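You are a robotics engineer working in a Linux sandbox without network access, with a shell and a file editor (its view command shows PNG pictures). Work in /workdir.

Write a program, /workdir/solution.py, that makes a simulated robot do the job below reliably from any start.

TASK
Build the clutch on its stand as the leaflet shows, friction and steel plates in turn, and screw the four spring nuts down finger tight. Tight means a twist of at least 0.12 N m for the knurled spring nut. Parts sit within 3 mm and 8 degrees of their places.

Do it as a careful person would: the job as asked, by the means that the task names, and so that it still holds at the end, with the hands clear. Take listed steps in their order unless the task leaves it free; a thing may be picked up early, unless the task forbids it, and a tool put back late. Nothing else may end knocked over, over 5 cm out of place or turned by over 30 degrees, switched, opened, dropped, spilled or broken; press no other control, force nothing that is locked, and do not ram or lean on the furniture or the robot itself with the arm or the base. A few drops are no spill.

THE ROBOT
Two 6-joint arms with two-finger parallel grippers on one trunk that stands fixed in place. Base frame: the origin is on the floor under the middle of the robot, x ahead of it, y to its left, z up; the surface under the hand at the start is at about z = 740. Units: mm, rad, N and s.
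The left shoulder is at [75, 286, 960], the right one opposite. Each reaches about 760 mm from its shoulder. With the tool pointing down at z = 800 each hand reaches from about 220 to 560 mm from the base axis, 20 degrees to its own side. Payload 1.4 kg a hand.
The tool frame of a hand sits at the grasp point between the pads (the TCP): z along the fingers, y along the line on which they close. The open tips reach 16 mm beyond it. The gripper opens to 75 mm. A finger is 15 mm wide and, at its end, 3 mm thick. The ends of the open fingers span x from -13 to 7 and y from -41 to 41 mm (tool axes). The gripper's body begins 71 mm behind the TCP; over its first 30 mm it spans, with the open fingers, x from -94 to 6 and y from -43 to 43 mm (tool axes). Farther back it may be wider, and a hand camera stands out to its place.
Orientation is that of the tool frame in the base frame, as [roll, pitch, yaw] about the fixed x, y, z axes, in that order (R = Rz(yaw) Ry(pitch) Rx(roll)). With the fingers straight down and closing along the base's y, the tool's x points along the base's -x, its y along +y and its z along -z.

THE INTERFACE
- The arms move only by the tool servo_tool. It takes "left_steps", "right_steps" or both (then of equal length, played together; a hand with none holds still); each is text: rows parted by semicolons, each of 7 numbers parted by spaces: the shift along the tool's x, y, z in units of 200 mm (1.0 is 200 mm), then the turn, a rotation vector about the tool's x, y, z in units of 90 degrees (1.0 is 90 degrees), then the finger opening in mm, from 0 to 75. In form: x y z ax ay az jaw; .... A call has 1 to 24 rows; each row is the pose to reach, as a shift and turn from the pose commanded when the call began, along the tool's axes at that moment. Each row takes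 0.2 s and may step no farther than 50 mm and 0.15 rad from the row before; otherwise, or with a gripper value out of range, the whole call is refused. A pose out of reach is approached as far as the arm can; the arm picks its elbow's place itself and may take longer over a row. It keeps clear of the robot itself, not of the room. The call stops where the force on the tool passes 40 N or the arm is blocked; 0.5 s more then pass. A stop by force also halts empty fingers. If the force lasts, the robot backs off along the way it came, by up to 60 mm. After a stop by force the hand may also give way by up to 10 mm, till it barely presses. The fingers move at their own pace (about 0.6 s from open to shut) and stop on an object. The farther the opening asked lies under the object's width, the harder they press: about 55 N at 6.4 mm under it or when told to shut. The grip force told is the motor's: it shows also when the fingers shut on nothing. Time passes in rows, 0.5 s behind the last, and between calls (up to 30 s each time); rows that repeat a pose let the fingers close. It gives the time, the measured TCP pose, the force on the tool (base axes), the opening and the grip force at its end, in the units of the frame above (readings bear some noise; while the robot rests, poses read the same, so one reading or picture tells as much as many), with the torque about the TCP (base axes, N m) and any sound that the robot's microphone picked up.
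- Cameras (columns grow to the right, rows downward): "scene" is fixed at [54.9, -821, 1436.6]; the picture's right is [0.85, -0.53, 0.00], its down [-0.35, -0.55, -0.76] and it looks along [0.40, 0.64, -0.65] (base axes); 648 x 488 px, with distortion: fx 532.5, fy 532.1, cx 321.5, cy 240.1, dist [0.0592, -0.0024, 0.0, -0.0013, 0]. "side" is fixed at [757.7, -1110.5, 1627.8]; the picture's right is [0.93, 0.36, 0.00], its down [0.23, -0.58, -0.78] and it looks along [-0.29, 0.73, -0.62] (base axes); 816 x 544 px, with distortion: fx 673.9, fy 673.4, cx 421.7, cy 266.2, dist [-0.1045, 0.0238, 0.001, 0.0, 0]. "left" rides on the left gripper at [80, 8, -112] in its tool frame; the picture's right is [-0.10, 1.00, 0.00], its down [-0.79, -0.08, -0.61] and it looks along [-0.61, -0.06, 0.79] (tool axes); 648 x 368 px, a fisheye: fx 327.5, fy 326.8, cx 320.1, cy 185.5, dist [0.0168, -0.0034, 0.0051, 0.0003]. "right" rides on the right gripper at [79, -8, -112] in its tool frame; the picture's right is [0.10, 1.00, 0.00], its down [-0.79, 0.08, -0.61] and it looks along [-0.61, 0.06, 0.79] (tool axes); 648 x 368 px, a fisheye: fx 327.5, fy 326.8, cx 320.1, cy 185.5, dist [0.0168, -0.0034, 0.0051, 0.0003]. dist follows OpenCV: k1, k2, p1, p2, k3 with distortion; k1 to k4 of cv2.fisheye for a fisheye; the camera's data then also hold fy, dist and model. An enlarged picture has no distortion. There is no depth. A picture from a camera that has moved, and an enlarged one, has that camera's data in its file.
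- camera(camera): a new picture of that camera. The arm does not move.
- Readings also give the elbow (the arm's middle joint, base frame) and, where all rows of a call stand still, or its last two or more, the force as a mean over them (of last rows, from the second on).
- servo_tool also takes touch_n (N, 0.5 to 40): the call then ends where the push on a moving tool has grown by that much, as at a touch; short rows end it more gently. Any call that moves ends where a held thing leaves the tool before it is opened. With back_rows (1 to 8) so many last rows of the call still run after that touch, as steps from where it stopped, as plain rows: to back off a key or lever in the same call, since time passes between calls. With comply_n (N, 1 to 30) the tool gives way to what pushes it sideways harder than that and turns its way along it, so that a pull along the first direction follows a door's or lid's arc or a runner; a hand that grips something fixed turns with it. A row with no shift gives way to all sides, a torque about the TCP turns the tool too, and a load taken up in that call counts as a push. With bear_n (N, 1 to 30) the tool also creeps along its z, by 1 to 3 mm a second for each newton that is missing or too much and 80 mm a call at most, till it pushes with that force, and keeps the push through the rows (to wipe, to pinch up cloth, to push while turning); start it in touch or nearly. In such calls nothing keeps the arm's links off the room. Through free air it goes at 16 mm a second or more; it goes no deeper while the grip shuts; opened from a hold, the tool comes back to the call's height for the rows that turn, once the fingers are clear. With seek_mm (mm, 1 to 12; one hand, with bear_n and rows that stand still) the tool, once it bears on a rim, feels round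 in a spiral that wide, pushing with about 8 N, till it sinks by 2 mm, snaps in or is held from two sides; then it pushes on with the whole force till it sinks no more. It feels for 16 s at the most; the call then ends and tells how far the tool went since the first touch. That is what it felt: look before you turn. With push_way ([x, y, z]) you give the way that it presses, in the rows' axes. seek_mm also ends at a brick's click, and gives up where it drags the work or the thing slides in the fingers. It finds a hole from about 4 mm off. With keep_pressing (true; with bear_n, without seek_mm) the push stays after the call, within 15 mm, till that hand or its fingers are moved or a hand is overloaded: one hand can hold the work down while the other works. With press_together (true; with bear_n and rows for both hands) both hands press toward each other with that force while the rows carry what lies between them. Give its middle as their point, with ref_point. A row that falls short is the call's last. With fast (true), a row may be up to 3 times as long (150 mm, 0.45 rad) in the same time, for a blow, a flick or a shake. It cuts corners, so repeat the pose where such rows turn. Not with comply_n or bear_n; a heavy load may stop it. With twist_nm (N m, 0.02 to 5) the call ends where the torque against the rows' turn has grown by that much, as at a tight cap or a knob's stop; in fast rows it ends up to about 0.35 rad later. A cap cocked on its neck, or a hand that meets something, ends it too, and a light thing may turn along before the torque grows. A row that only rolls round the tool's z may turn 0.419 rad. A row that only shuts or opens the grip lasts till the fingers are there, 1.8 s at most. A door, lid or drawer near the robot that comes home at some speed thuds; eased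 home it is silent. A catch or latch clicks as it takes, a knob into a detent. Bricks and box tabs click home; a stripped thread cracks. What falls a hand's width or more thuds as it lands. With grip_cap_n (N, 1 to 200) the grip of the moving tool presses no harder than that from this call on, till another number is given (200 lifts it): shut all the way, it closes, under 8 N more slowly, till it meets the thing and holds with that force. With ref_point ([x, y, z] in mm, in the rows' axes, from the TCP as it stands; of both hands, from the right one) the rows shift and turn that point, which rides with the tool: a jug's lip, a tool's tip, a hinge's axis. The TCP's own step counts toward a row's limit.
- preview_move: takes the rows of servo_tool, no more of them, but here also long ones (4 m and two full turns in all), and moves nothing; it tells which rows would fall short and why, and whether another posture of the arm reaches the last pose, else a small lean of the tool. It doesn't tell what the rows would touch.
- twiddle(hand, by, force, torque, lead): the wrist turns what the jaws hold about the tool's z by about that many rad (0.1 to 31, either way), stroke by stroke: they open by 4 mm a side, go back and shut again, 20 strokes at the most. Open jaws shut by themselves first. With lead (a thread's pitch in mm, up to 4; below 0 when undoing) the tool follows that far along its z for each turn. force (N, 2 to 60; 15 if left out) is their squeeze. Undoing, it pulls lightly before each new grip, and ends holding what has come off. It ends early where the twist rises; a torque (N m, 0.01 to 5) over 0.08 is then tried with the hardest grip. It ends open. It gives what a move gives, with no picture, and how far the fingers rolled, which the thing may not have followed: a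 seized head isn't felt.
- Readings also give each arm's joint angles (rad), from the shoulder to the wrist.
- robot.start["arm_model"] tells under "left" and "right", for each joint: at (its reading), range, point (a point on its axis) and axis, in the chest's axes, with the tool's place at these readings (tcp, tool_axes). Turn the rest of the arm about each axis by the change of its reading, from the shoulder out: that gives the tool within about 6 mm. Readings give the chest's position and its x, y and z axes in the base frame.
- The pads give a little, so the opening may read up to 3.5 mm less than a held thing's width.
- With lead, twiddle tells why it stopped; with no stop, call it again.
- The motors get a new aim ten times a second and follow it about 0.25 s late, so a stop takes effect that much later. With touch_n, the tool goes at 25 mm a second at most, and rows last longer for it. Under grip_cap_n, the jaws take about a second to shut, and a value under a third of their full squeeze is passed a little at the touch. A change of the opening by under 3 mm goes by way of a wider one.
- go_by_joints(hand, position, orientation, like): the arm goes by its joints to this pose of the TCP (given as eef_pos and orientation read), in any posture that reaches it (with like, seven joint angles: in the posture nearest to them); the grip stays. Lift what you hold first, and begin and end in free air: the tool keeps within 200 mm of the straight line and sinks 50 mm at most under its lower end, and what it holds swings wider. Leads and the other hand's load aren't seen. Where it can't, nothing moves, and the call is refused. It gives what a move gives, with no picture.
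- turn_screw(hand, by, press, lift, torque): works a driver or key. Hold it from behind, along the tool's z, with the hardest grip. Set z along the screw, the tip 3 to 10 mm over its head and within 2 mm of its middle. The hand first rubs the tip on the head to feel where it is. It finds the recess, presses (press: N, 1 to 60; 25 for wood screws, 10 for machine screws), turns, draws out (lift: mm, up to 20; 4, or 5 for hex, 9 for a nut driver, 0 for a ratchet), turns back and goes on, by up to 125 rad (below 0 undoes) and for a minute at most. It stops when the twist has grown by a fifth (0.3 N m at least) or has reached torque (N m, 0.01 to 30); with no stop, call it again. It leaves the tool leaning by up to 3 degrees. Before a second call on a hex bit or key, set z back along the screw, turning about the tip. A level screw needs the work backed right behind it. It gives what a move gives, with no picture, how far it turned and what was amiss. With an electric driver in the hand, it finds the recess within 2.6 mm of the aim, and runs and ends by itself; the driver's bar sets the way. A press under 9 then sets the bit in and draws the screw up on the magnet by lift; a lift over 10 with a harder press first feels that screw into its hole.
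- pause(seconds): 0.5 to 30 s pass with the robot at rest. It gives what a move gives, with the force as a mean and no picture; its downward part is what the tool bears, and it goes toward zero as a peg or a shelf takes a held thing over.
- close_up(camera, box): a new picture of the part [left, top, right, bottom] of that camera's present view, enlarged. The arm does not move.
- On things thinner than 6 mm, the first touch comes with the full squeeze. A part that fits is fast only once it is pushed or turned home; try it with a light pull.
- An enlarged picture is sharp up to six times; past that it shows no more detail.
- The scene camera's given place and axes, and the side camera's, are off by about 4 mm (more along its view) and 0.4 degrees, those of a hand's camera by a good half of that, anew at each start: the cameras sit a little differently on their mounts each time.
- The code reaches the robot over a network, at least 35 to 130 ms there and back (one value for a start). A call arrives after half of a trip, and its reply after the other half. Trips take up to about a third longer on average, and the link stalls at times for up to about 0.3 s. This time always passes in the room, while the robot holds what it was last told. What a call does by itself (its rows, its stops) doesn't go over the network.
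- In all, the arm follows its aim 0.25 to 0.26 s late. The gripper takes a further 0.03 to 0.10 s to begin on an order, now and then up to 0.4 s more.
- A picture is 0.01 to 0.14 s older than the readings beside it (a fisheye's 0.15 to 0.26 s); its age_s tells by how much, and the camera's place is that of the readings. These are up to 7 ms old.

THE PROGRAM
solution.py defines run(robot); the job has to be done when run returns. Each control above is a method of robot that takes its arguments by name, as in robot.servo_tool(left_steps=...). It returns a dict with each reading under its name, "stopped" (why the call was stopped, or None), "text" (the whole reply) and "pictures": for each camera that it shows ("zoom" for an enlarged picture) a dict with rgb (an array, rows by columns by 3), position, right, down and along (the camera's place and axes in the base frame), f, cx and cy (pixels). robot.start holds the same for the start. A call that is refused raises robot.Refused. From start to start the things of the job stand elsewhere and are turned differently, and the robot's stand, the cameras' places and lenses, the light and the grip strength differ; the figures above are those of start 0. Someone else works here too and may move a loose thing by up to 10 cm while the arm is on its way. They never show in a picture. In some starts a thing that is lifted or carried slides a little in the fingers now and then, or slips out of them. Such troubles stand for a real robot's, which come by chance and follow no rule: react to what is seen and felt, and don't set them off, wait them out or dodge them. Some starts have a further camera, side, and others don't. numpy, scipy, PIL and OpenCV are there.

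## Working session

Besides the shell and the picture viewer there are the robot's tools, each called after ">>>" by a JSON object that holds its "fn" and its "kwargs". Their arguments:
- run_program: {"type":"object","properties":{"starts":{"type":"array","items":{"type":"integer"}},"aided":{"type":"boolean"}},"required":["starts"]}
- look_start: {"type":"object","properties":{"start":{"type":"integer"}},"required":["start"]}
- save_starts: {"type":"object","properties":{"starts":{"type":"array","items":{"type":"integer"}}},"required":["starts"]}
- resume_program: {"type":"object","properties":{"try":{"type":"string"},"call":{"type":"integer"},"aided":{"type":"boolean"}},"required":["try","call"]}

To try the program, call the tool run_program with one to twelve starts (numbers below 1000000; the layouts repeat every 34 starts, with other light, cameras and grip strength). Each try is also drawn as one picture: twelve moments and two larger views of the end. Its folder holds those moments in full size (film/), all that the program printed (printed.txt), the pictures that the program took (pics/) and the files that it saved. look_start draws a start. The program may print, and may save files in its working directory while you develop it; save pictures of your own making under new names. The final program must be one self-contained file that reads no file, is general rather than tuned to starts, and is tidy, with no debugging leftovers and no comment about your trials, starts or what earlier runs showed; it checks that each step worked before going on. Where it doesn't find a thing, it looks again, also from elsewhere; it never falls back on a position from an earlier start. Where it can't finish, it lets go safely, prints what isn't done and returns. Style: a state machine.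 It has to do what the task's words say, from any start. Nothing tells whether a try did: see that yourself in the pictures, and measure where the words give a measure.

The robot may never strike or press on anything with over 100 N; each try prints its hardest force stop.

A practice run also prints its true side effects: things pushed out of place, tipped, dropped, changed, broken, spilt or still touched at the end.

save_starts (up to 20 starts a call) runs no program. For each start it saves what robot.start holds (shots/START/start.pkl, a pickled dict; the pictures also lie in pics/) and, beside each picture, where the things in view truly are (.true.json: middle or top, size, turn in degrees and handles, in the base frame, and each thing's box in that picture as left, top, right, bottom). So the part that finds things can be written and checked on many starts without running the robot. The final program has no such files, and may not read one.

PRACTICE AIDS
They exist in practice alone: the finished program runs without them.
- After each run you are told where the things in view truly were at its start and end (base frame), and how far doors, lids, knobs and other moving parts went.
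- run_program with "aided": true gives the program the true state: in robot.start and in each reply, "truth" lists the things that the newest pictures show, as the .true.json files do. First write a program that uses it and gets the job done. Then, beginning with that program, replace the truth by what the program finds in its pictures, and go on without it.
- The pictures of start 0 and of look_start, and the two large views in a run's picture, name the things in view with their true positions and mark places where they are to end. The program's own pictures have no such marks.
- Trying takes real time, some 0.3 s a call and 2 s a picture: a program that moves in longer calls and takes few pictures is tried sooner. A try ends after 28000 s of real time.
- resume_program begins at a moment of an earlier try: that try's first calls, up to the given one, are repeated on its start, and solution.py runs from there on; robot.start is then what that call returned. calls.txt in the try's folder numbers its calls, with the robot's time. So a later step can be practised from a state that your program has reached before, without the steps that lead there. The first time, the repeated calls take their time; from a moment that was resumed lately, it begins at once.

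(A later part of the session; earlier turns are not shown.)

>>> {"fn": "run_program", "kwargs": {"starts": [34,35,36,38,41,42,43,49,51,54,63,67], "aided": true}}

```text
start 34: the program ran to its end; ended at 2103 s after 1136 calls; force stops 1, the hardest at 41 N; side effects: none; picture: runs/039_start34/film.png
truly, at the start (base frame, mm): bronze bush middle [540.0, -20.0, 759.0], turned -179.0 degrees; clutch basket middle [357.0, 105.0, 764.0], turned -90.0 degrees; thrust washer middle [313.0, 2.0, 758.0], turned -90.0 degrees; clutch hub middle [295.0, -331.0, 776.0], turned 158.0 degrees; friction plate middle [513.0, 105.0, 758.0], turned -90.0 degrees; steel plate middle [513.0, -470.0, 758.0], turned -90.0 degrees; friction plate middle [513.0, 250.0, 758.0], turned -90.0 degrees; steel plate middle [357.0, -470.0, 758.0], turned -90.0 degrees; friction plate middle [357.0, 250.0, 758.0], turned -90.0 degrees; pressure plate middle [542.0, -334.0, 759.0], turned 31.0 degrees; release bearing middle [247.0, -58.0, 744.0], turned 67.0 degrees; clutch spring middle [240.0, 56.0, 750.0], turned -15.0 degrees; clutch spring middle [434.0, -346.0, 760.0], turned -107.0 degrees; clutch spring middle [416.0, -311.0, 760.0], turned -122.0 degrees; clutch spring middle [437.0, -245.0, 760.0], turned 157.0 degrees; lifter pin middle [418.0, -388.0, 760.0], turned 16.0 degrees
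truly, at the end (base frame, mm): bronze bush middle [500.0, -109.0, 785.0], turned 163.0 degrees; clutch basket middle [500.0, -110.0, 790.0], turned -108.0 degrees; thrust washer middle [501.0, -110.0, 795.0], turned -95.0 degrees; clutch hub middle [500.0, -109.0, 812.0], turned 177.0 degrees; friction plate middle [500.0, -110.0, 790.0], turned 163.0 degrees; steel plate middle [500.0, -109.0, 797.0], turned -3.0 degrees; friction plate middle [500.0, -110.0, 799.0], turned 118.0 degrees; steel plate middle [500.0, -109.0, 792.0], turned -3.0 degrees; friction plate middle [500.0, -110.0, 795.0], turned 163.0 degrees; pressure plate middle [500.0, -110.0, 809.0], turned -3.0 degrees; release bearing middle [500.0, -109.0, 817.0], turned 38.0 degrees; clutch spring middle [518.0, -130.0, 818.0], turned 25.0 degrees; clutch spring middle [520.0, -92.0, 818.0], turned -70.0 degrees; clutch spring middle [482.0, -90.0, 818.0], turned -100.0 degrees; clutch spring middle [481.0, -128.0, 818.0], turned -153.0 degrees; lifter pin middle [418.0, -388.0, 760.0], turned 16.0 degrees
Not fitted: spring nut, lifter pin.
END built 18 calls 1136 t 2103 wall 4687 cpu 230

start 35: the program ran to its end; ended at 3314 s after 1906 calls; force stops 0; side effects: none; picture: runs/039_start35/film.png
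truly, at the start (base frame, mm): bronze bush middle [554.0, 44.0, 759.0], turned 83.0 degrees; clutch basket middle [457.0, 155.0, 764.0], turned -90.0 degrees; thrust washer middle [413.0, 52.0, 758.0], turned -90.0 degrees; clutch hub middle [457.0, -275.0, 776.0], turned -90.0 degrees; friction plate middle [613.0, 155.0, 758.0], turned -90.0 degrees; steel plate middle [613.0, -420.0, 758.0], turned -90.0 degrees; friction plate middle [613.0, 300.0, 758.0], turned -90.0 degrees; steel plate middle [457.0, -420.0, 758.0], turned -90.0 degrees; friction plate middle [457.0, 300.0, 758.0], turned -90.0 degrees; pressure plate middle [636.0, -263.0, 759.0], turned -108.0 degrees; release bearing middle [645.0, -156.0, 754.0], turned -35.0 degrees; clutch spring middle [355.0, -68.0, 750.0], turned -109.0 degrees; clutch spring middle [378.0, -239.0, 760.0], turned 59.0 degrees; clutch spring middle [338.0, -133.0, 750.0], turned 119.0 degrees; clutch spring middle [501.0, -89.0, 760.0], turned -80.0 degrees; lifter pin middle [512.0, -125.0, 760.0], turned 57.0 degrees
truly, at the end (base frame, mm): bronze bush middle [600.0, -60.0, 785.0], turned 67.0 degrees; clutch basket middle [600.0, -60.0, 790.0], turned -104.0 degrees; thrust washer middle [600.0, -60.0, 795.0], turned -93.0 degrees; clutch hub middle [600.0, -60.0, 812.0], turned -89.0 degrees; friction plate middle [600.0, -60.0, 795.0], turned -104.0 degrees; steel plate middle [600.0, -60.0, 797.0], turned 2.0 degrees; friction plate middle [600.0, -60.0, 799.0], turned -149.0 degrees; steel plate middle [600.0, -60.0, 792.0], turned 32.0 degrees; friction plate middle [600.0, -60.0, 790.0], turned 121.0 degrees; pressure plate middle [600.0, -60.0, 809.0], turned -88.0 degrees; release bearing middle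 [600.0, -60.0, 817.0], turned 18.0 degrees; clutch spring middle [582.0, -79.0, 818.0], turned -114.0 degrees; clutch spring middle [619.0, -78.0, 818.0], turned 66.0 degrees; clutch spring middle [619.0, -41.0, 818.0], turned 47.0 degrees; clutch spring middle [581.0, -42.0, 818.0], turned -84.0 degrees; lifter pin middle [512.0, -125.0, 760.0], turned 57.0 degrees
Not fitted: spring nut, lifter pin.
END built 18 calls 1906 t 3314 wall 7241 cpu 289

start 36: the program did not end by itself; ended at 106 s after 62 calls; force stops 0; side effects: cl bush is still touched; picture: runs/039_start36/film.png
truly, at the start (base frame, mm): bronze bush middle [363.0, -153.0, 759.0], turned 131.0 degrees; clutch basket middle [357.0, 155.0, 764.0], turned -90.0 degrees; thrust washer middle [313.0, 52.0, 758.0], turned -90.0 degrees; clutch hub middle [326.0, -247.0, 776.0], turned -178.0 degrees; friction plate middle [513.0, 155.0, 758.0], turned -90.0 degrees; steel plate middle [513.0, -420.0, 758.0], turned -90.0 degrees; friction plate middle [513.0, 300.0, 758.0], turned -90.0 degrees; steel plate middle [357.0, -420.0, 758.0], turned -90.0 degrees; friction plate middle [357.0, 300.0, 758.0], turned -90.0 degrees; pressure plate middle [532.0, -271.0, 759.0], turned -164.0 degrees; release bearing middle [252.0, -160.0, 744.0], turned 169.0 degrees; clutch spring middle [413.0, -52.0, 760.0], turned -32.0 degrees; clutch spring middle [367.0, -92.0, 760.0], turned 92.0 degrees; clutch spring middle [296.0, -110.0, 760.0], turned 22.0 degrees; clutch spring middle [604.0, -366.0, 750.0], turned -169.0 degrees; lifter pin middle [646.0, -78.0, 748.0], turned 93.0 degrees
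truly, at the end (base frame, mm): bronze bush middle [497.0, -59.0, 828.0], turned 146.0 degrees; clutch basket middle [357.0, 155.0, 764.0], turned -90.0 degrees; thrust washer middle [313.0, 52.0, 758.0], turned -90.0 degrees; clutch hub middle [326.0, -247.0, 776.0], turned -178.0 degrees; friction plate middle [513.0, 155.0, 758.0], turned -90.0 degrees; steel plate middle [513.0, -420.0, 758.0], turned -90.0 degrees; friction plate middle [513.0, 300.0, 758.0], turned -90.0 degrees; steel plate middle [357.0, -420.0, 758.0], turned -90.0 degrees; friction plate middle [357.0, 300.0, 758.0], turned -90.0 degrees; pressure plate middle [532.0, -271.0, 759.0], turned -164.0 degrees; release bearing middle [252.0, -160.0, 744.0], turned 169.0 degrees; clutch spring middle [413.0, -52.0, 760.0], turned -32.0 degrees; clutch spring middle [367.0, -92.0, 760.0], turned 92.0 degrees; clutch spring middle [296.0, -110.0, 760.0], turned 22.0 degrees; clutch spring middle [604.0, -366.0, 750.0], turned -169.0 degrees; lifter pin middle [646.0, -78.0, 748.0], turned 93.0 degrees

start 38: the program ran to its end; ended at 1796 s after 995 calls; force stops 0; side effects: none; picture: runs/039_start38/film.png
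truly, at the start (base frame, mm): bronze bush middle [264.0, -219.0, 754.0], turned 95.0 degrees; clutch basket middle [357.0, 105.0, 764.0], turned -90.0 degrees; thrust washer middle [313.0, 2.0, 758.0], turned -90.0 degrees; clutch hub middle [291.0, -327.0, 776.0], turned 145.0 degrees; friction plate middle [513.0, 105.0, 758.0], turned -90.0 degrees; steel plate middle [513.0, -470.0, 758.0], turned -90.0 degrees; friction plate middle [513.0, 250.0, 758.0], turned -90.0 degrees; steel plate middle [357.0, -470.0, 758.0], turned -90.0 degrees; friction plate middle [357.0, 250.0, 758.0], turned -90.0 degrees; pressure plate middle [494.0, -297.0, 759.0], turned 87.0 degrees; release bearing middle [471.0, -18.0, 754.0], turned -131.0 degrees; clutch spring middle [260.0, 151.0, 750.0], turned 94.0 degrees; clutch spring middle [390.0, -124.0, 760.0], turned 8.0 degrees; clutch spring middle [245.0, 24.0, 750.0], turned -149.0 degrees; clutch spring middle [289.0, -155.0, 760.0], turned -64.0 degrees; lifter pin middle [555.0, -213.0, 760.0], turned 16.0 degrees
truly, at the end (base frame, mm): bronze bush middle [498.0, -110.0, 785.0], turned 89.0 degrees; clutch basket middle [498.0, -111.0, 790.0], turned -139.0 degrees; thrust washer middle [498.0, -110.0, 795.0], turned -131.0 degrees; clutch hub middle [498.0, -110.0, 812.0], turned 176.0 degrees; friction plate middle [498.0, -111.0, 795.0], turned 176.0 degrees; steel plate middle [498.0, -110.0, 797.0], turned -3.0 degrees; friction plate middle [497.0, -111.0, 799.0], turned -94.0 degrees; steel plate middle [498.0, -110.0, 792.0], turned -3.0 degrees; friction plate middle [498.0, -110.0, 790.0], turned 176.0 degrees; pressure plate middle [498.0, -111.0, 809.0], turned 87.0 degrees; release bearing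 middle [498.0, -111.0, 817.0], turned -99.0 degrees; clutch spring middle [516.0, -130.0, 818.0], turned -70.0 degrees; clutch spring middle [517.0, -93.0, 818.0], turned -42.0 degrees; clutch spring middle [481.0, -91.0, 818.0], turned 131.0 degrees; clutch spring middle [478.0, -128.0, 818.0], turned -89.0 degrees; lifter pin middle [499.0, -111.0, 820.0], turned 40.0 degrees
The clutch is built and its four nuts are tight.
END built 20 calls 995 t 1796 wall 4176 cpu 179

start 41: the program ran to its end; ended at 2342 s after 1220 calls; force stops 0; side effects: none; picture: runs/039_start41/film.png
truly, at the start (base frame, mm): bronze bush middle [352.0, 23.0, 749.0], turned 13.0 degrees; clutch basket middle [457.0, 55.0, 764.0], turned -90.0 degrees; thrust washer middle [413.0, -48.0, 758.0], turned -90.0 degrees; clutch hub middle [457.0, -375.0, 776.0], turned -90.0 degrees; friction plate middle [613.0, 55.0, 758.0], turned -90.0 degrees; steel plate middle [613.0, -520.0, 758.0], turned -90.0 degrees; friction plate middle [613.0, 200.0, 758.0], turned -90.0 degrees; steel plate middle [457.0, -520.0, 758.0], turned -90.0 degrees; friction plate middle [457.0, 200.0, 758.0], turned -90.0 degrees; pressure plate middle [613.0, -375.0, 759.0], turned -90.0 degrees; release bearing middle [517.0, -294.0, 754.0], turned 17.0 degrees; clutch spring middle [641.0, -52.0, 760.0], turned -85.0 degrees; clutch spring middle [353.0, -75.0, 747.0], turned -91.0 degrees; clutch spring middle [339.0, -59.0, 750.0], turned -54.0 degrees; clutch spring middle [359.0, -226.0, 750.0], turned -142.0 degrees; lifter pin middle [686.0, -340.0, 760.0], turned -110.0 degrees
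truly, at the end (base frame, mm): bronze bush middle [600.0, -160.0, 785.0], turned 1.0 degrees; clutch basket middle [600.0, -160.0, 790.0], turned -123.0 degrees; thrust washer middle [601.0, -159.0, 795.0], turned -123.0 degrees; clutch hub middle [601.0, -160.0, 812.0], turned -3.0 degrees; friction plate middle [600.0, -160.0, 795.0], turned -78.0 degrees; steel plate middle [601.0, -160.0, 797.0], turned -32.0 degrees; friction plate middle [600.0, -160.0, 799.0], turned -168.0 degrees; steel plate middle [601.0, -160.0, 792.0], turned -2.0 degrees; friction plate middle [600.0, -160.0, 790.0], turned -168.0 degrees; pressure plate middle [600.0, -160.0, 809.0], turned -92.0 degrees; release bearing middle [600.0, -160.0, 817.0], turned 55.0 degrees; clutch spring middle [620.0, -143.0, 818.0], turned -103.0 degrees; clutch spring middle [618.0, -180.0, 818.0], turned -150.0 degrees; clutch spring middle [582.0, -178.0, 818.0], turned -147.0 degrees; clutch spring middle [583.0, -141.0, 818.0], turned -143.0 degrees; lifter pin middle [600.0, -160.0, 820.0], turned -69.0 degrees
The clutch is built and its four nuts are tight.
END built 20 calls 1220 t 2342 wall 4940 cpu 274

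start 42: the program ran to its end; ended at 1127 s after 652 calls; force stops 0; side effects: none; picture: runs/039_start42/film.png
truly, at the start (base frame, mm): bronze bush middle [564.0, 123.0, 752.0], turned -88.0 degrees; clutch basket middle [330.0, 55.0, 764.0], turned -94.0 degrees; thrust washer middle [263.0, -48.0, 758.0], turned -90.0 degrees; clutch hub middle [290.0, -338.0, 776.0], turned -84.0 degrees; friction plate middle [463.0, 55.0, 758.0], turned -90.0 degrees; steel plate middle [463.0, -520.0, 758.0], turned -90.0 degrees; friction plate middle [463.0, 200.0, 758.0], turned -90.0 degrees; steel plate middle [307.0, -520.0, 758.0], turned -90.0 degrees; friction plate middle [307.0, 200.0, 758.0], turned -90.0 degrees; pressure plate middle [243.0, -151.0, 759.0], turned -89.0 degrees; release bearing middle [321.0, -251.0, 754.0], turned 84.0 degrees; clutch spring middle [323.0, -201.0, 760.0], turned 39.0 degrees; clutch spring middle [207.0, -283.0, 750.0], turned -18.0 degrees; clutch spring middle [380.0, -246.0, 760.0], turned -26.0 degrees; clutch spring middle [446.0, -297.0, 760.0], turned -150.0 degrees; lifter pin middle [492.0, -371.0, 760.0], turned 75.0 degrees
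truly, at the end (base frame, mm): bronze bush middle [450.0, -160.0, 785.0], turned -168.0 degrees; clutch basket middle [450.0, -161.0, 790.0], turned -105.0 degrees; thrust washer middle [450.0, -160.0, 795.0], turned -61.0 degrees; clutch hub middle [450.0, -160.0, 812.0], turned 1.0 degrees; friction plate middle [450.0, -160.0, 790.0], turned 165.0 degrees; steel plate middle [450.0, -159.0, 797.0], turned 0.0 degrees; friction plate middle [450.0, -160.0, 799.0], turned 120.0 degrees; steel plate middle [450.0, -159.0, 792.0], turned 0.0 degrees; friction plate middle [450.0, -160.0, 795.0], turned 165.0 degrees; pressure plate middle [451.0, -160.0, 809.0], turned -89.0 degrees; release bearing middle [451.0, -159.0, 817.0], turned 97.0 degrees; clutch spring middle [431.0, -141.0, 818.0], turned 39.0 degrees; clutch spring middle [207.0, -283.0, 750.0], turned -18.0 degrees; clutch spring middle [468.0, -140.0, 818.0], turned -31.0 degrees; clutch spring middle [432.0, -180.0, 818.0], turned -126.0 degrees; lifter pin middle [492.0, -371.0, 760.0], turned 75.0 degrees
Not fitted: spring, spring nut, spring nut, spring nut, spring nut, lifter pin.
END built 14 calls 652 t 1127 wall 2223 cpu 150

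start 43: the program ran to its end; ended at 1846 s after 964 calls; force stops 0; side effects: none; picture: runs/039_start43/film.png
truly, at the start (base frame, mm): bronze bush middle [311.0, -290.0, 749.0], turned 179.0 degrees; clutch basket middle [407.0, 5.0, 764.0], turned -90.0 degrees; thrust washer middle [363.0, -98.0, 758.0], turned -90.0 degrees; clutch hub middle [407.0, -425.0, 776.0], turned -90.0 degrees; friction plate middle [563.0, 5.0, 758.0], turned -90.0 degrees; steel plate middle [563.0, -570.0, 758.0], turned -90.0 degrees; friction plate middle [563.0, 150.0, 758.0], turned -90.0 degrees; steel plate middle [407.0, -570.0, 758.0], turned -90.0 degrees; friction plate middle [407.0, 150.0, 758.0], turned -90.0 degrees; pressure plate middle [596.0, -447.0, 759.0], turned 174.0 degrees; release bearing middle [451.0, -217.0, 754.0], turned -122.0 degrees; clutch spring middle [298.0, -257.0, 747.0], turned -90.0 degrees; clutch spring middle [327.0, 99.0, 760.0], turned 3.0 degrees; clutch spring middle [443.0, -106.0, 760.0], turned -28.0 degrees; clutch spring middle [362.0, -299.0, 760.0], turned -118.0 degrees; lifter pin middle [585.0, -105.0, 760.0], turned -30.0 degrees
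truly, at the end (base frame, mm): bronze bush middle [551.0, -210.0, 785.0], turned 115.0 degrees; clutch basket middle [550.0, -209.0, 790.0], turned -126.0 degrees; thrust washer middle [550.0, -210.0, 795.0], turned -120.0 degrees; clutch hub middle [550.0, -210.0, 812.0], turned -94.0 degrees; friction plate middle [550.0, -209.0, 795.0], turned -171.0 degrees; steel plate middle [550.0, -210.0, 797.0], turned -5.0 degrees; friction plate middle [550.0, -209.0, 799.0], turned -81.0 degrees; steel plate middle [550.0, -210.0, 792.0], turned -5.0 degrees; friction plate middle [550.0, -209.0, 790.0], turned -81.0 degrees; pressure plate middle [550.0, -209.0, 809.0], turned 176.0 degrees; release bearing middle [550.0, -210.0, 817.0], turned -153.0 degrees; clutch spring middle [530.0, -227.0, 818.0], turned -10.0 degrees; clutch spring middle [570.0, -192.0, 818.0], turned -45.0 degrees; clutch spring middle [568.0, -230.0, 818.0], turned -62.0 degrees; clutch spring middle [534.0, -190.0, 818.0], turned 134.0 degrees; lifter pin middle [550.0, -210.0, 820.0], turned -14.0 degrees
The clutch is built and its four nuts are tight.
END built 20 calls 964 t 1846 wall 4214 cpu 231

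start 49: the program ran to its end; ended at 2980 s after 1359 calls; force stops 0; side effects: none; picture: runs/039_start49/film.png
truly, at the start (base frame, mm): bronze bush middle [298.0, -149.0, 749.0], turned -41.0 degrees; clutch basket middle [407.0, 5.0, 764.0], turned -90.0 degrees; thrust washer middle [363.0, -98.0, 758.0], turned -90.0 degrees; clutch hub middle [413.0, -449.0, 776.0], turned 11.0 degrees; friction plate middle [563.0, 5.0, 758.0], turned -90.0 degrees; steel plate middle [563.0, -570.0, 758.0], turned -90.0 degrees; friction plate middle [563.0, 150.0, 758.0], turned -90.0 degrees; steel plate middle [407.0, -570.0, 758.0], turned -90.0 degrees; friction plate middle [407.0, 150.0, 758.0], turned -90.0 degrees; pressure plate middle [581.0, -369.0, 759.0], turned -29.0 degrees; release bearing middle [316.0, -291.0, 750.0], turned -145.0 degrees; clutch spring middle [385.0, -187.0, 760.0], turned 167.0 degrees; clutch spring middle [307.0, -467.0, 750.0], turned -55.0 degrees; clutch spring middle [380.0, -366.0, 760.0], turned -168.0 degrees; clutch spring middle [401.0, -331.0, 760.0], turned 114.0 degrees; lifter pin middle [430.0, -163.0, 760.0], turned -158.0 degrees
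truly, at the end (base frame, mm): bronze bush middle [553.0, -209.0, 785.0], turned -68.0 degrees; clutch basket middle [553.0, -209.0, 790.0], turned -124.0 degrees; thrust washer middle [553.0, -209.0, 795.0], turned -102.0 degrees; clutch hub middle [553.0, -209.0, 812.0], turned 85.0 degrees; friction plate middle [553.0, -209.0, 795.0], turned -79.0 degrees; steel plate middle [553.0, -209.0, 797.0], turned -4.0 degrees; friction plate middle [553.0, -209.0, 799.0], turned -79.0 degrees; steel plate middle [553.0, -209.0, 792.0], turned -4.0 degrees; friction plate middle [553.0, -209.0, 790.0], turned -169.0 degrees; pressure plate middle [553.0, -209.0, 809.0], turned -3.0 degrees; release bearing middle [553.0, -209.0, 817.0], turned -111.0 degrees; clutch spring middle [533.0, -227.0, 818.0], turned 154.0 degrees; clutch spring middle [573.0, -192.0, 818.0], turned 94.0 degrees; clutch spring middle [536.0, -189.0, 818.0], turned -146.0 degrees; clutch spring middle [570.0, -229.0, 818.0], turned 122.0 degrees; lifter pin middle [431.0, -163.0, 760.0], turned -158.0 degrees
Not fitted: spring nut, lifter pin.
END built 18 calls 1359 t 2980 wall 7038 cpu 234

start 51: the program ran to its end; ended at 1889 s after 1012 calls; force stops 0; side effects: none; picture: runs/039_start51/film.png
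truly, at the start (base frame, mm): bronze bush middle [314.0, -212.0, 753.0], turned -72.0 degrees; clutch basket middle [407.0, 105.0, 764.0], turned -90.0 degrees; thrust washer middle [363.0, 2.0, 758.0], turned -90.0 degrees; clutch hub middle [407.0, -325.0, 776.0], turned -90.0 degrees; friction plate middle [563.0, 105.0, 758.0], turned -90.0 degrees; steel plate middle [563.0, -470.0, 758.0], turned -90.0 degrees; friction plate middle [563.0, 250.0, 758.0], turned -90.0 degrees; steel plate middle [407.0, -470.0, 758.0], turned -90.0 degrees; friction plate middle [407.0, 250.0, 758.0], turned -90.0 degrees; pressure plate middle [542.0, -329.0, 759.0], turned -15.0 degrees; release bearing middle [322.0, -323.0, 752.0], turned 7.0 degrees; clutch spring middle [640.0, 116.0, 760.0], turned -99.0 degrees; clutch spring middle [668.0, -236.0, 747.0], turned -91.0 degrees; clutch spring middle [417.0, -191.0, 760.0], turned 85.0 degrees; clutch spring middle [494.0, 7.0, 760.0], turned -107.0 degrees; lifter pin middle [359.0, -141.0, 760.0], turned 92.0 degrees
truly, at the end (base frame, mm): bronze bush middle [550.0, -110.0, 785.0], turned -4.0 degrees; clutch basket middle [550.0, -110.0, 790.0], turned -122.0 degrees; thrust washer middle [550.0, -109.0, 795.0], turned -114.0 degrees; clutch hub middle [550.0, -110.0, 812.0], turned -4.0 degrees; friction plate middle [550.0, -110.0, 795.0], turned -77.0 degrees; steel plate middle [550.0, -110.0, 797.0], turned -92.0 degrees; friction plate middle [550.0, -110.0, 799.0], turned 148.0 degrees; steel plate middle [551.0, -110.0, 792.0], turned -93.0 degrees; friction plate middle [550.0, -110.0, 790.0], turned -167.0 degrees; pressure plate middle [550.0, -110.0, 809.0], turned -3.0 degrees; release bearing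 middle [550.0, -111.0, 817.0], turned -15.0 degrees; clutch spring middle [570.0, -92.0, 818.0], turned -125.0 degrees; clutch spring middle [568.0, -129.0, 818.0], turned -72.0 degrees; clutch spring middle [533.0, -90.0, 818.0], turned 85.0 degrees; clutch spring middle [530.0, -128.0, 818.0], turned -123.0 degrees; lifter pin middle [550.0, -111.0, 820.0], turned 106.0 degrees
The clutch is built and its four nuts are tight.
END built 20 calls 1012 t 1889 wall 4417 cpu 202

start 54: the program ran to its end; ended at 2467 s after 1350 calls; force stops 0; side effects: none; picture: runs/039_start54/film.png
truly, at the start (base frame, mm): bronze bush middle [355.0, -343.0, 752.0], turned -92.0 degrees; clutch basket middle [457.0, -45.0, 764.0], turned -90.0 degrees; thrust washer middle [413.0, -148.0, 758.0], turned -90.0 degrees; clutch hub middle [392.0, -479.0, 776.0], turned 38.0 degrees; friction plate middle [613.0, -45.0, 758.0], turned -90.0 degrees; steel plate middle [613.0, -620.0, 758.0], turned -90.0 degrees; friction plate middle [613.0, 100.0, 758.0], turned -90.0 degrees; steel plate middle [457.0, -620.0, 758.0], turned -90.0 degrees; friction plate middle [457.0, 100.0, 758.0], turned -90.0 degrees; pressure plate middle [594.0, -443.0, 759.0], turned -58.0 degrees; release bearing middle [424.0, -710.0, 750.0], turned -156.0 degrees; clutch spring middle [432.0, -224.0, 760.0], turned -67.0 degrees; clutch spring middle [578.0, -347.0, 760.0], turned -124.0 degrees; clutch spring middle [365.0, -11.0, 750.0], turned 74.0 degrees; clutch spring middle [387.0, -250.0, 760.0], turned -61.0 degrees; lifter pin middle [458.0, -144.0, 760.0], turned 9.0 degrees
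truly, at the end (base frame, mm): bronze bush middle [600.0, -260.0, 785.0], turned -147.0 degrees; clutch basket middle [600.0, -261.0, 790.0], turned -124.0 degrees; thrust washer middle [601.0, -260.0, 795.0], turned -129.0 degrees; clutch hub middle [601.0, -260.0, 812.0], turned 86.0 degrees; friction plate middle [600.0, -261.0, 795.0], turned -79.0 degrees; steel plate middle [600.0, -260.0, 797.0], turned -3.0 degrees; friction plate middle [600.0, -261.0, 799.0], turned -124.0 degrees; steel plate middle [600.0, -260.0, 792.0], turned -5.0 degrees; friction plate middle [600.0, -261.0, 790.0], turned -79.0 degrees; pressure plate middle [600.0, -260.0, 809.0], turned -4.0 degrees; release bearing middle [600.0, -260.0, 817.0], turned -16.0 degrees; clutch spring middle [620.0, -243.0, 818.0], turned -53.0 degrees; clutch spring middle [583.0, -240.0, 818.0], turned -127.0 degrees; clutch spring middle [618.0, -279.0, 818.0], turned 96.0 degrees; clutch spring middle [581.0, -278.0, 818.0], turned -87.0 degrees; lifter pin middle [599.0, -260.0, 820.0], turned 38.0 degrees
The clutch is built and its four nuts are tight.
END built 20 calls 1350 t 2467 wall 5258 cpu 279

start 63: the program ran to its end; ended at 2155 s after 1181 calls; force stops 0; side effects: none; picture: runs/039_start63/film.png
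truly, at the start (base frame, mm): bronze bush middle [329.0, -88.0, 759.0], turned 90.0 degrees; clutch basket middle [407.0, 155.0, 764.0], turned -90.0 degrees; thrust washer middle [363.0, 52.0, 758.0], turned -90.0 degrees; clutch hub middle [407.0, -275.0, 776.0], turned -90.0 degrees; friction plate middle [563.0, 155.0, 758.0], turned -90.0 degrees; steel plate middle [563.0, -420.0, 758.0], turned -90.0 degrees; friction plate middle [563.0, 300.0, 758.0], turned -90.0 degrees; steel plate middle [407.0, -420.0, 758.0], turned -90.0 degrees; friction plate middle [407.0, 300.0, 758.0], turned -90.0 degrees; pressure plate middle [585.0, -209.0, 759.0], turned 22.0 degrees; release bearing middle [319.0, -398.0, 751.0], turned 95.0 degrees; clutch spring middle [298.0, 197.0, 750.0], turned -82.0 degrees; clutch spring middle [302.0, -257.0, 750.0], turned -169.0 degrees; clutch spring middle [301.0, -161.0, 747.0], turned 86.0 degrees; clutch spring middle [509.0, 76.0, 760.0], turned 52.0 degrees; lifter pin middle [298.0, -223.0, 750.0], turned -93.0 degrees
truly, at the end (base frame, mm): bronze bush middle [550.0, -60.0, 785.0], turned 120.0 degrees; clutch basket middle [549.0, -60.0, 790.0], turned -93.0 degrees; thrust washer middle [550.0, -59.0, 795.0], turned -84.0 degrees; clutch hub middle [550.0, -59.0, 812.0], turned -94.0 degrees; friction plate middle [549.0, -60.0, 790.0], turned -93.0 degrees; steel plate middle [550.0, -60.0, 797.0], turned -3.0 degrees; friction plate middle [550.0, -60.0, 795.0], turned 177.0 degrees; steel plate middle [550.0, -60.0, 792.0], turned -2.0 degrees; friction plate middle [549.0, -60.0, 799.0], turned 87.0 degrees; pressure plate middle [549.0, -60.0, 809.0], turned -3.0 degrees; release bearing middle [549.0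, -60.0, 817.0], turned 97.0 degrees; clutch spring middle [567.0, -79.0, 818.0], turned -115.0 degrees; clutch spring middle [530.0, -77.0, 818.0], turned -156.0 degrees; clutch spring middle [532.0, -40.0, 818.0], turned -25.0 degrees; clutch spring middle [569.0, -42.0, 818.0], turned 19.0 degrees; lifter pin middle [549.0, -59.0, 831.0], turned -4.0 degrees
The clutch is built and its four nuts are tight.
END built 20 calls 1181 t 2155 wall 5045 cpu 210

start 67: the program ran to its end; ended at 318 s after 194 calls; force stops 0; side effects: none; picture: runs/039_start67/film.png
truly, at the start (base frame, mm): bronze bush middle [195.0, 150.0, 749.0], turned -71.0 degrees; clutch basket middle [307.0, 55.0, 764.0], turned -90.0 degrees; thrust washer middle [263.0, -48.0, 758.0], turned -90.0 degrees; clutch hub middle [256.0, -366.0, 776.0], turned 89.0 degrees; friction plate middle [463.0, 55.0, 758.0], turned -90.0 degrees; steel plate middle [463.0, -520.0, 758.0], turned -90.0 degrees; friction plate middle [463.0, 200.0, 758.0], turned -90.0 degrees; steel plate middle [307.0, -520.0, 758.0], turned -90.0 degrees; friction plate middle [307.0, 200.0, 758.0], turned -90.0 degrees; pressure plate middle [463.0, -375.0, 759.0], turned -90.0 degrees; release bearing middle [297.0, -239.0, 754.0], turned -141.0 degrees; clutch spring middle [213.0, -86.0, 750.0], turned -102.0 degrees; clutch spring middle [277.0, -294.0, 760.0], turned -80.0 degrees; clutch spring middle [358.0, -174.0, 760.0], turned 24.0 degrees; clutch spring middle [236.0, -213.0, 760.0], turned -63.0 degrees; lifter pin middle [345.0, -398.0, 760.0], turned -66.0 degrees
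truly, at the end (base frame, mm): bronze bush middle [195.0, 150.0, 749.0], turned -71.0 degrees; clutch basket middle [307.0, 55.0, 764.0], turned -90.0 degrees; thrust washer middle [263.0, -48.0, 758.0], turned -90.0 degrees; clutch hub middle [256.0, -366.0, 776.0], turned 89.0 degrees; friction plate middle [463.0, 55.0, 758.0], turned -90.0 degrees; steel plate middle [463.0, -520.0, 758.0], turned -90.0 degrees; friction plate middle [463.0, 200.0, 758.0], turned -90.0 degrees; steel plate middle [307.0, -520.0, 758.0], turned -90.0 degrees; friction plate middle [307.0, 200.0, 758.0], turned -90.0 degrees; pressure plate middle [463.0, -375.0, 759.0], turned -90.0 degrees; release bearing middle [297.0, -239.0, 754.0], turned -141.0 degrees; clutch spring middle [213.0, -86.0, 750.0], turned -102.0 degrees; clutch spring middle [277.0, -294.0, 760.0], turned -80.0 degrees; clutch spring middle [358.0, -174.0, 760.0], turned 24.0 degrees; clutch spring middle [236.0, -213.0, 760.0], turned -63.0 degrees; lifter pin middle [345.0, -398.0, 760.0], turned -66.0 degrees
Not fitted: bush, basket, thrust washer, hub, friction plate, steel plate, friction plate, steel plate, friction plate, pressure plate, release bearing, spring, spring, spring, spring, spring nut, spring nut, spring nut, spring nut, lifter pin.
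END built 0 calls 194 t 318 wall 695 cpu 130
```

```bash
cd /workdir; cat runs/039_start36/printed.txt | tail -20; for s in 34 35 36 38 41 42 43 49 51 54 63 67; do ./st 039_start$s | sed 's/; \[/\n  [/g' | grep -v "stroke jaw 0\|the torque grew" | cut -c1-170; done
```

```text
== 039_start34
[141] #3 Choose: no hub is seen within reach
  [612] #16 [622] stopped: stopped in row 1 (right hand): the force on the tool passed its limit at 41 N (the readings are
  [612] #16 Pick: stopped in row 1 (right hand): the force on the tool passed its limit at 41 N (the readings are from aft
  [622] #16 [623] stopped: stopped in row 3 (right hand): the held thing left the tool; the commanded pose is now the meas
  [622] #16 Recover: stopped in row 3 (right hand): the held thing left the tool; the commanded pose is now the measured o
  [710] #17 stage
  [810] #18 stage
  [831] #18 stage
  [841] #18 Pick: the spring nut is not where it was
  [848] #18 [861] stopped: stopped in row 8 (left hand): the held thing left the tool; the commanded pose is now the measu
  [848] #18 Pick: stopped in row 8 (left hand): the held thing left the tool; the commanded pose is now the measured one
  [868] #18 Pick: the spring nut is not where it was
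  [875] #18 Pick: the spring nut is not where it was
  [881] #18 Pick: the spring nut is not where it was
  [888] #18 Pick: the spring nut is not where it was
  [906] #18 Fit: the spring nut does not go in
  [1011] #18 stage
  [1134] #18 Not fitted: spring nut, lifter pin.
  [1134] #18 END built 18 calls 1136 t 2103 wall 4687 cpu 230
== 039_start35
[90] #1 SLID
  [90] #1 Fit: the basket does not go in
  [185] #1 stage
  [284] #3 Choose: no hub is seen within reach
  [584] #10 Pick: the release bearing is not where it was
  [847] #15 Check: the clutch is not to be seen
  [1111] #18 Pick: the spring nut is not where it was
  [1132] #18 stage
  [1156] #18 Fit: the spring nut does not go in
  [1243] #18 stage
  [1270] #18 Fit: the spring nut does not go in
  [1400] #18 stage
  [1424] #18 Fit: the spring nut does not go in
  [1552] #18 stage
  [1576] #18 Fit: the spring nut does not go in
  [1703] #18 stage
  [1857] #18 Screw: the fingers missed the nut
  [1890] #18 Check: the spring nut is not seated
  [1896] #18 Pick: the spring nut is not where it was
  [1899] #18 Pick: the spring nut is not where it was
  [1902] #18 Pick: the spring nut is not where it was
  [1905] #18 Not fitted: spring nut, lifter pin.
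  [1905] #18 END built 18 calls 1906 t 3314 wall 7241 cpu 289
== 039_start36

== 039_start38
[59] #0 stage
  [732] #17 stage
  [840] #18 stage
  [862] #18 stage
  [994] #20 The clutch is built and its four nuts are tight.
  [994] #20 END built 20 calls 995 t 1796 wall 4176 cpu 179
== 039_start41
[100] #1 stage
  [180] #3 Choose: no hub is seen within reach
  [312] #7 [323] stopped: stopped in row 1 (right hand): the held thing left the tool; the commanded pose is now the meas
  [312] #7 Pick: stopped in row 1 (right hand): the held thing left the tool; the commanded pose is now the measured one
  [358] #8 Pick: a pose is out of reach
  [374] #8 stage
  [387] #8 [398] stopped: stopped in row 2 (right hand): the held thing left the tool; the commanded pose is now the meas
  [387] #8 Pick: stopped in row 2 (right hand): the held thing left the tool; the commanded pose is now the measured one
  [637] #14 Pick: the spring has moved
  [645] #14 Pick: the spring has moved
  [656] #14 Pick: the spring has moved
  [680] #14 stage
  [906] #17 Fit: a pose is out of reach
  [911] #17 stage
  [953] #17 [1009] stopped: stopped in row 7 (right hand): the held thing left the tool; the commanded pose is now the mea
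  [953] #17 stroke jaw 14 stopped in row 7 (right hand): the held thing left the tool; the commanded pose is now the measu
  [953] #17 Screw: the hand met something while it turned the nut
  [1013] #17 [1023] stopped: stopped in row 7 (right hand): the held thing left the tool; the commanded pose is now the mea
  [1013] #17 stroke jaw 14 stopped in row 7 (right hand): the held thing left the tool; the commanded pose is now the measu
  [1013] #17 Screw: the hand met something while it turned the nut
  [1027] #17 [1037] stopped: stopped in row 7 (right hand): the held thing left the tool; the commanded pose is now the mea
  [1027] #17 stroke jaw 14 stopped in row 7 (right hand): the held thing left the tool; the commanded pose is now the measu
  [1027] #17 Screw: the hand met something while it turned the nut
  [1153] #19 SLID
  [1153] #19 SLID
  [1153] #19 SLID
  [1153] #19 SLID
  [1153] #19 SLID
  [1153] #19 SLID
  [1219] #20 The clutch is built and its four nuts are tight.
  [1219] #20 END built 20 calls 1220 t 2342 wall 4940 cpu 274
== 039_start42
[58] #0 stage
  [336] #8 stage
  [358] #8 stage
  [381] #8 stage
  [404] #8 stage
  [427] #8 stage
  [638] #14 Pick: the spring is not where it was
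  [642] #14 Look: no clear way for the arm
  [643] #14 Look: no clear way for the arm
  [644] #14 Look: no clear way for the arm
  [645] #14 Look: no clear way for the arm
  [646] #14 Look: no clear way for the arm
  [647] #14 Look: no clear way for the arm
  [648] #14 Look: no clear way for the arm
  [649] #14 Look: no clear way for the arm
  [650] #14 Look: no clear way for the arm
  [650] #14 Not fitted: spring, spring nut, spring nut, spring nut, spring nut, lifter pin.
  [650] #14 END built 14 calls 652 t 1127 wall 2223 cpu 150
== 039_start43
[156] #3 [157] stopped: stopped in row 7 (right hand): the held thing left the tool; the commanded pose is now the meas
  [156] #3 Fit: stopped in row 7 (right hand): the held thing left the tool; the commanded pose is now the measured one
  [514] #14 stage
  [525] #14 Pick: the spring has moved
  [544] #14 stage
  [566] #14 stage
  [845] #18 stage
  [845] #18 [848] stopped: stopped in row 9 (right hand): the held thing left the tool; the commanded pose is now the meas
  [845] #18 Stage: stopped in row 9 (right hand): the held thing left the tool; the commanded pose is now the measured one
  [963] #20 The clutch is built and its four nuts are tight.
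  [963] #20 END built 20 calls 964 t 1846 wall 4214 cpu 231
== 039_start49
[414] #10 stage
  [574] #14 stage
  [599] #14 stage
  [623] #14 stage
  [1357] #18 Not fitted: spring nut, lifter pin.
  [1357] #18 END built 18 calls 1359 t 2980 wall 7038 cpu 234
== 039_start51
[59] #0 stage
  [70] #0 Pick: the bush is not where it was
  [413] #10 stage
  [563] #14 stage
  [1011] #20 The clutch is built and its four nuts are tight.
  [1011] #20 END built 20 calls 1012 t 1889 wall 4417 cpu 202
== 039_start54
[58] #0 stage
  [118] #1 SLID
  [378] #8 SLID
  [391] #8 Check: the friction plate is not seated
  [410] #8 SLID
  [484] #10 Pick: the release bearing is not where it was
  [506] #10 Pick: the release bearing is not where it was
  [528] #10 Pick: the release bearing is not where it was
  [550] #10 Pick: the release bearing is not where it was
  [572] #10 Pick: the release bearing is not where it was
  [592] #10 stage
  [642] #11 stage
  [665] #11 stage
  [948] #16 [997] stopped: stopped in row 8 (right hand): the held thing left the tool; the commanded pose is now the meas
  [948] #16 stroke jaw 14 stopped in row 8 (right hand): the held thing left the tool; the commanded pose is now the measu
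  [948] #16 Screw: the hand met something while it turned the nut
  [1034] #17 Fit: a pose is out of reach
  [1039] #17 stage
  [1099] #17 [1138] stopped: stopped in row 10 (right hand): the held thing left the tool; the commanded pose is now the me
  [1099] #17 stroke jaw 14 stopped in row 10 (right hand): the held thing left the tool; the commanded pose is now the meas
  [1099] #17 Screw: the hand met something while it turned the nut
  [1142] #17 [1152] stopped: stopped in row 10 (right hand): the held thing left the tool; the commanded pose is now the me
  [1142] #17 stroke jaw 14 stopped in row 10 (right hand): the held thing left the tool; the commanded pose is now the meas
  [1142] #17 Screw: the hand met something while it turned the nut
  [1246] #18 [1299] stopped: stopped in row 8 (right hand): the held thing left the tool; the commanded pose is now the mea
  [1246] #18 stroke jaw 14 stopped in row 8 (right hand): the held thing left the tool; the commanded pose is now the measu
  [1246] #18 Screw: the hand met something while it turned the nut
  [1348] #20 The clutch is built and its four nuts are tight.
  [1348] #20 END built 20 calls 1350 t 2467 wall 5258 cpu 279
== 039_start63
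[45] #0 Choose: no bush is seen within reach
  [378] #10 stage
  [532] #14 stage
  [543] #14 Pick: the spring has moved
  [551] #14 Pick: the spring is not where it was
  [572] #14 stage
  [582] #14 Pick: the spring has moved
  [604] #14 stage
  [743] #16 stage
  [782] #16 [832] stopped: stopped in row 8 (right hand): the held thing left the tool; the commanded pose is now the meas
  [782] #16 stroke jaw 14 stopped in row 8 (right hand): the held thing left the tool; the commanded pose is now the measu
  [782] #16 Screw: the hand met something while it turned the nut
  [836] #16 [845] stopped: stopped in row 6 (right hand): the held thing left the tool; the commanded pose is now the meas
  [836] #16 stroke jaw 14 stopped in row 6 (right hand): the held thing left the tool; the commanded pose is now the measu
  [836] #16 Screw: the hand met something while it turned the nut
  [882] #17 stage
  [906] #17 Fit: a pose is out of reach
  [911] #17 stage
  [936] #17 stage
  [961] #17 Fit: a pose is out of reach
  [966] #17 stage
  [1140] #19 Pick: the lifter pin is not where it was
  [1146] #19 Pick: the lifter pin is not where it was
  [1179] #20 The clutch is built and its four nuts are tight.
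  [1179] #20 END built 20 calls 1181 t 2155 wall 5045 cpu 210
== 039_start67
[45] #0 Choose: no bush is seen within reach
  [82] #0 Choose: no bush is seen within reach
  [119] #0 Choose: no bush is seen within reach
  [156] #0 Choose: no bush is seen within reach
  [193] #0 Choose: no bush is seen within reach
  [193] #0 Not fitted: bush, basket, thrust washer, hub, friction plate, steel plate, friction plate, steel plate, fricti
  [193] #0 END built 0 calls 194 t 318 wall 695 cpu 130
```

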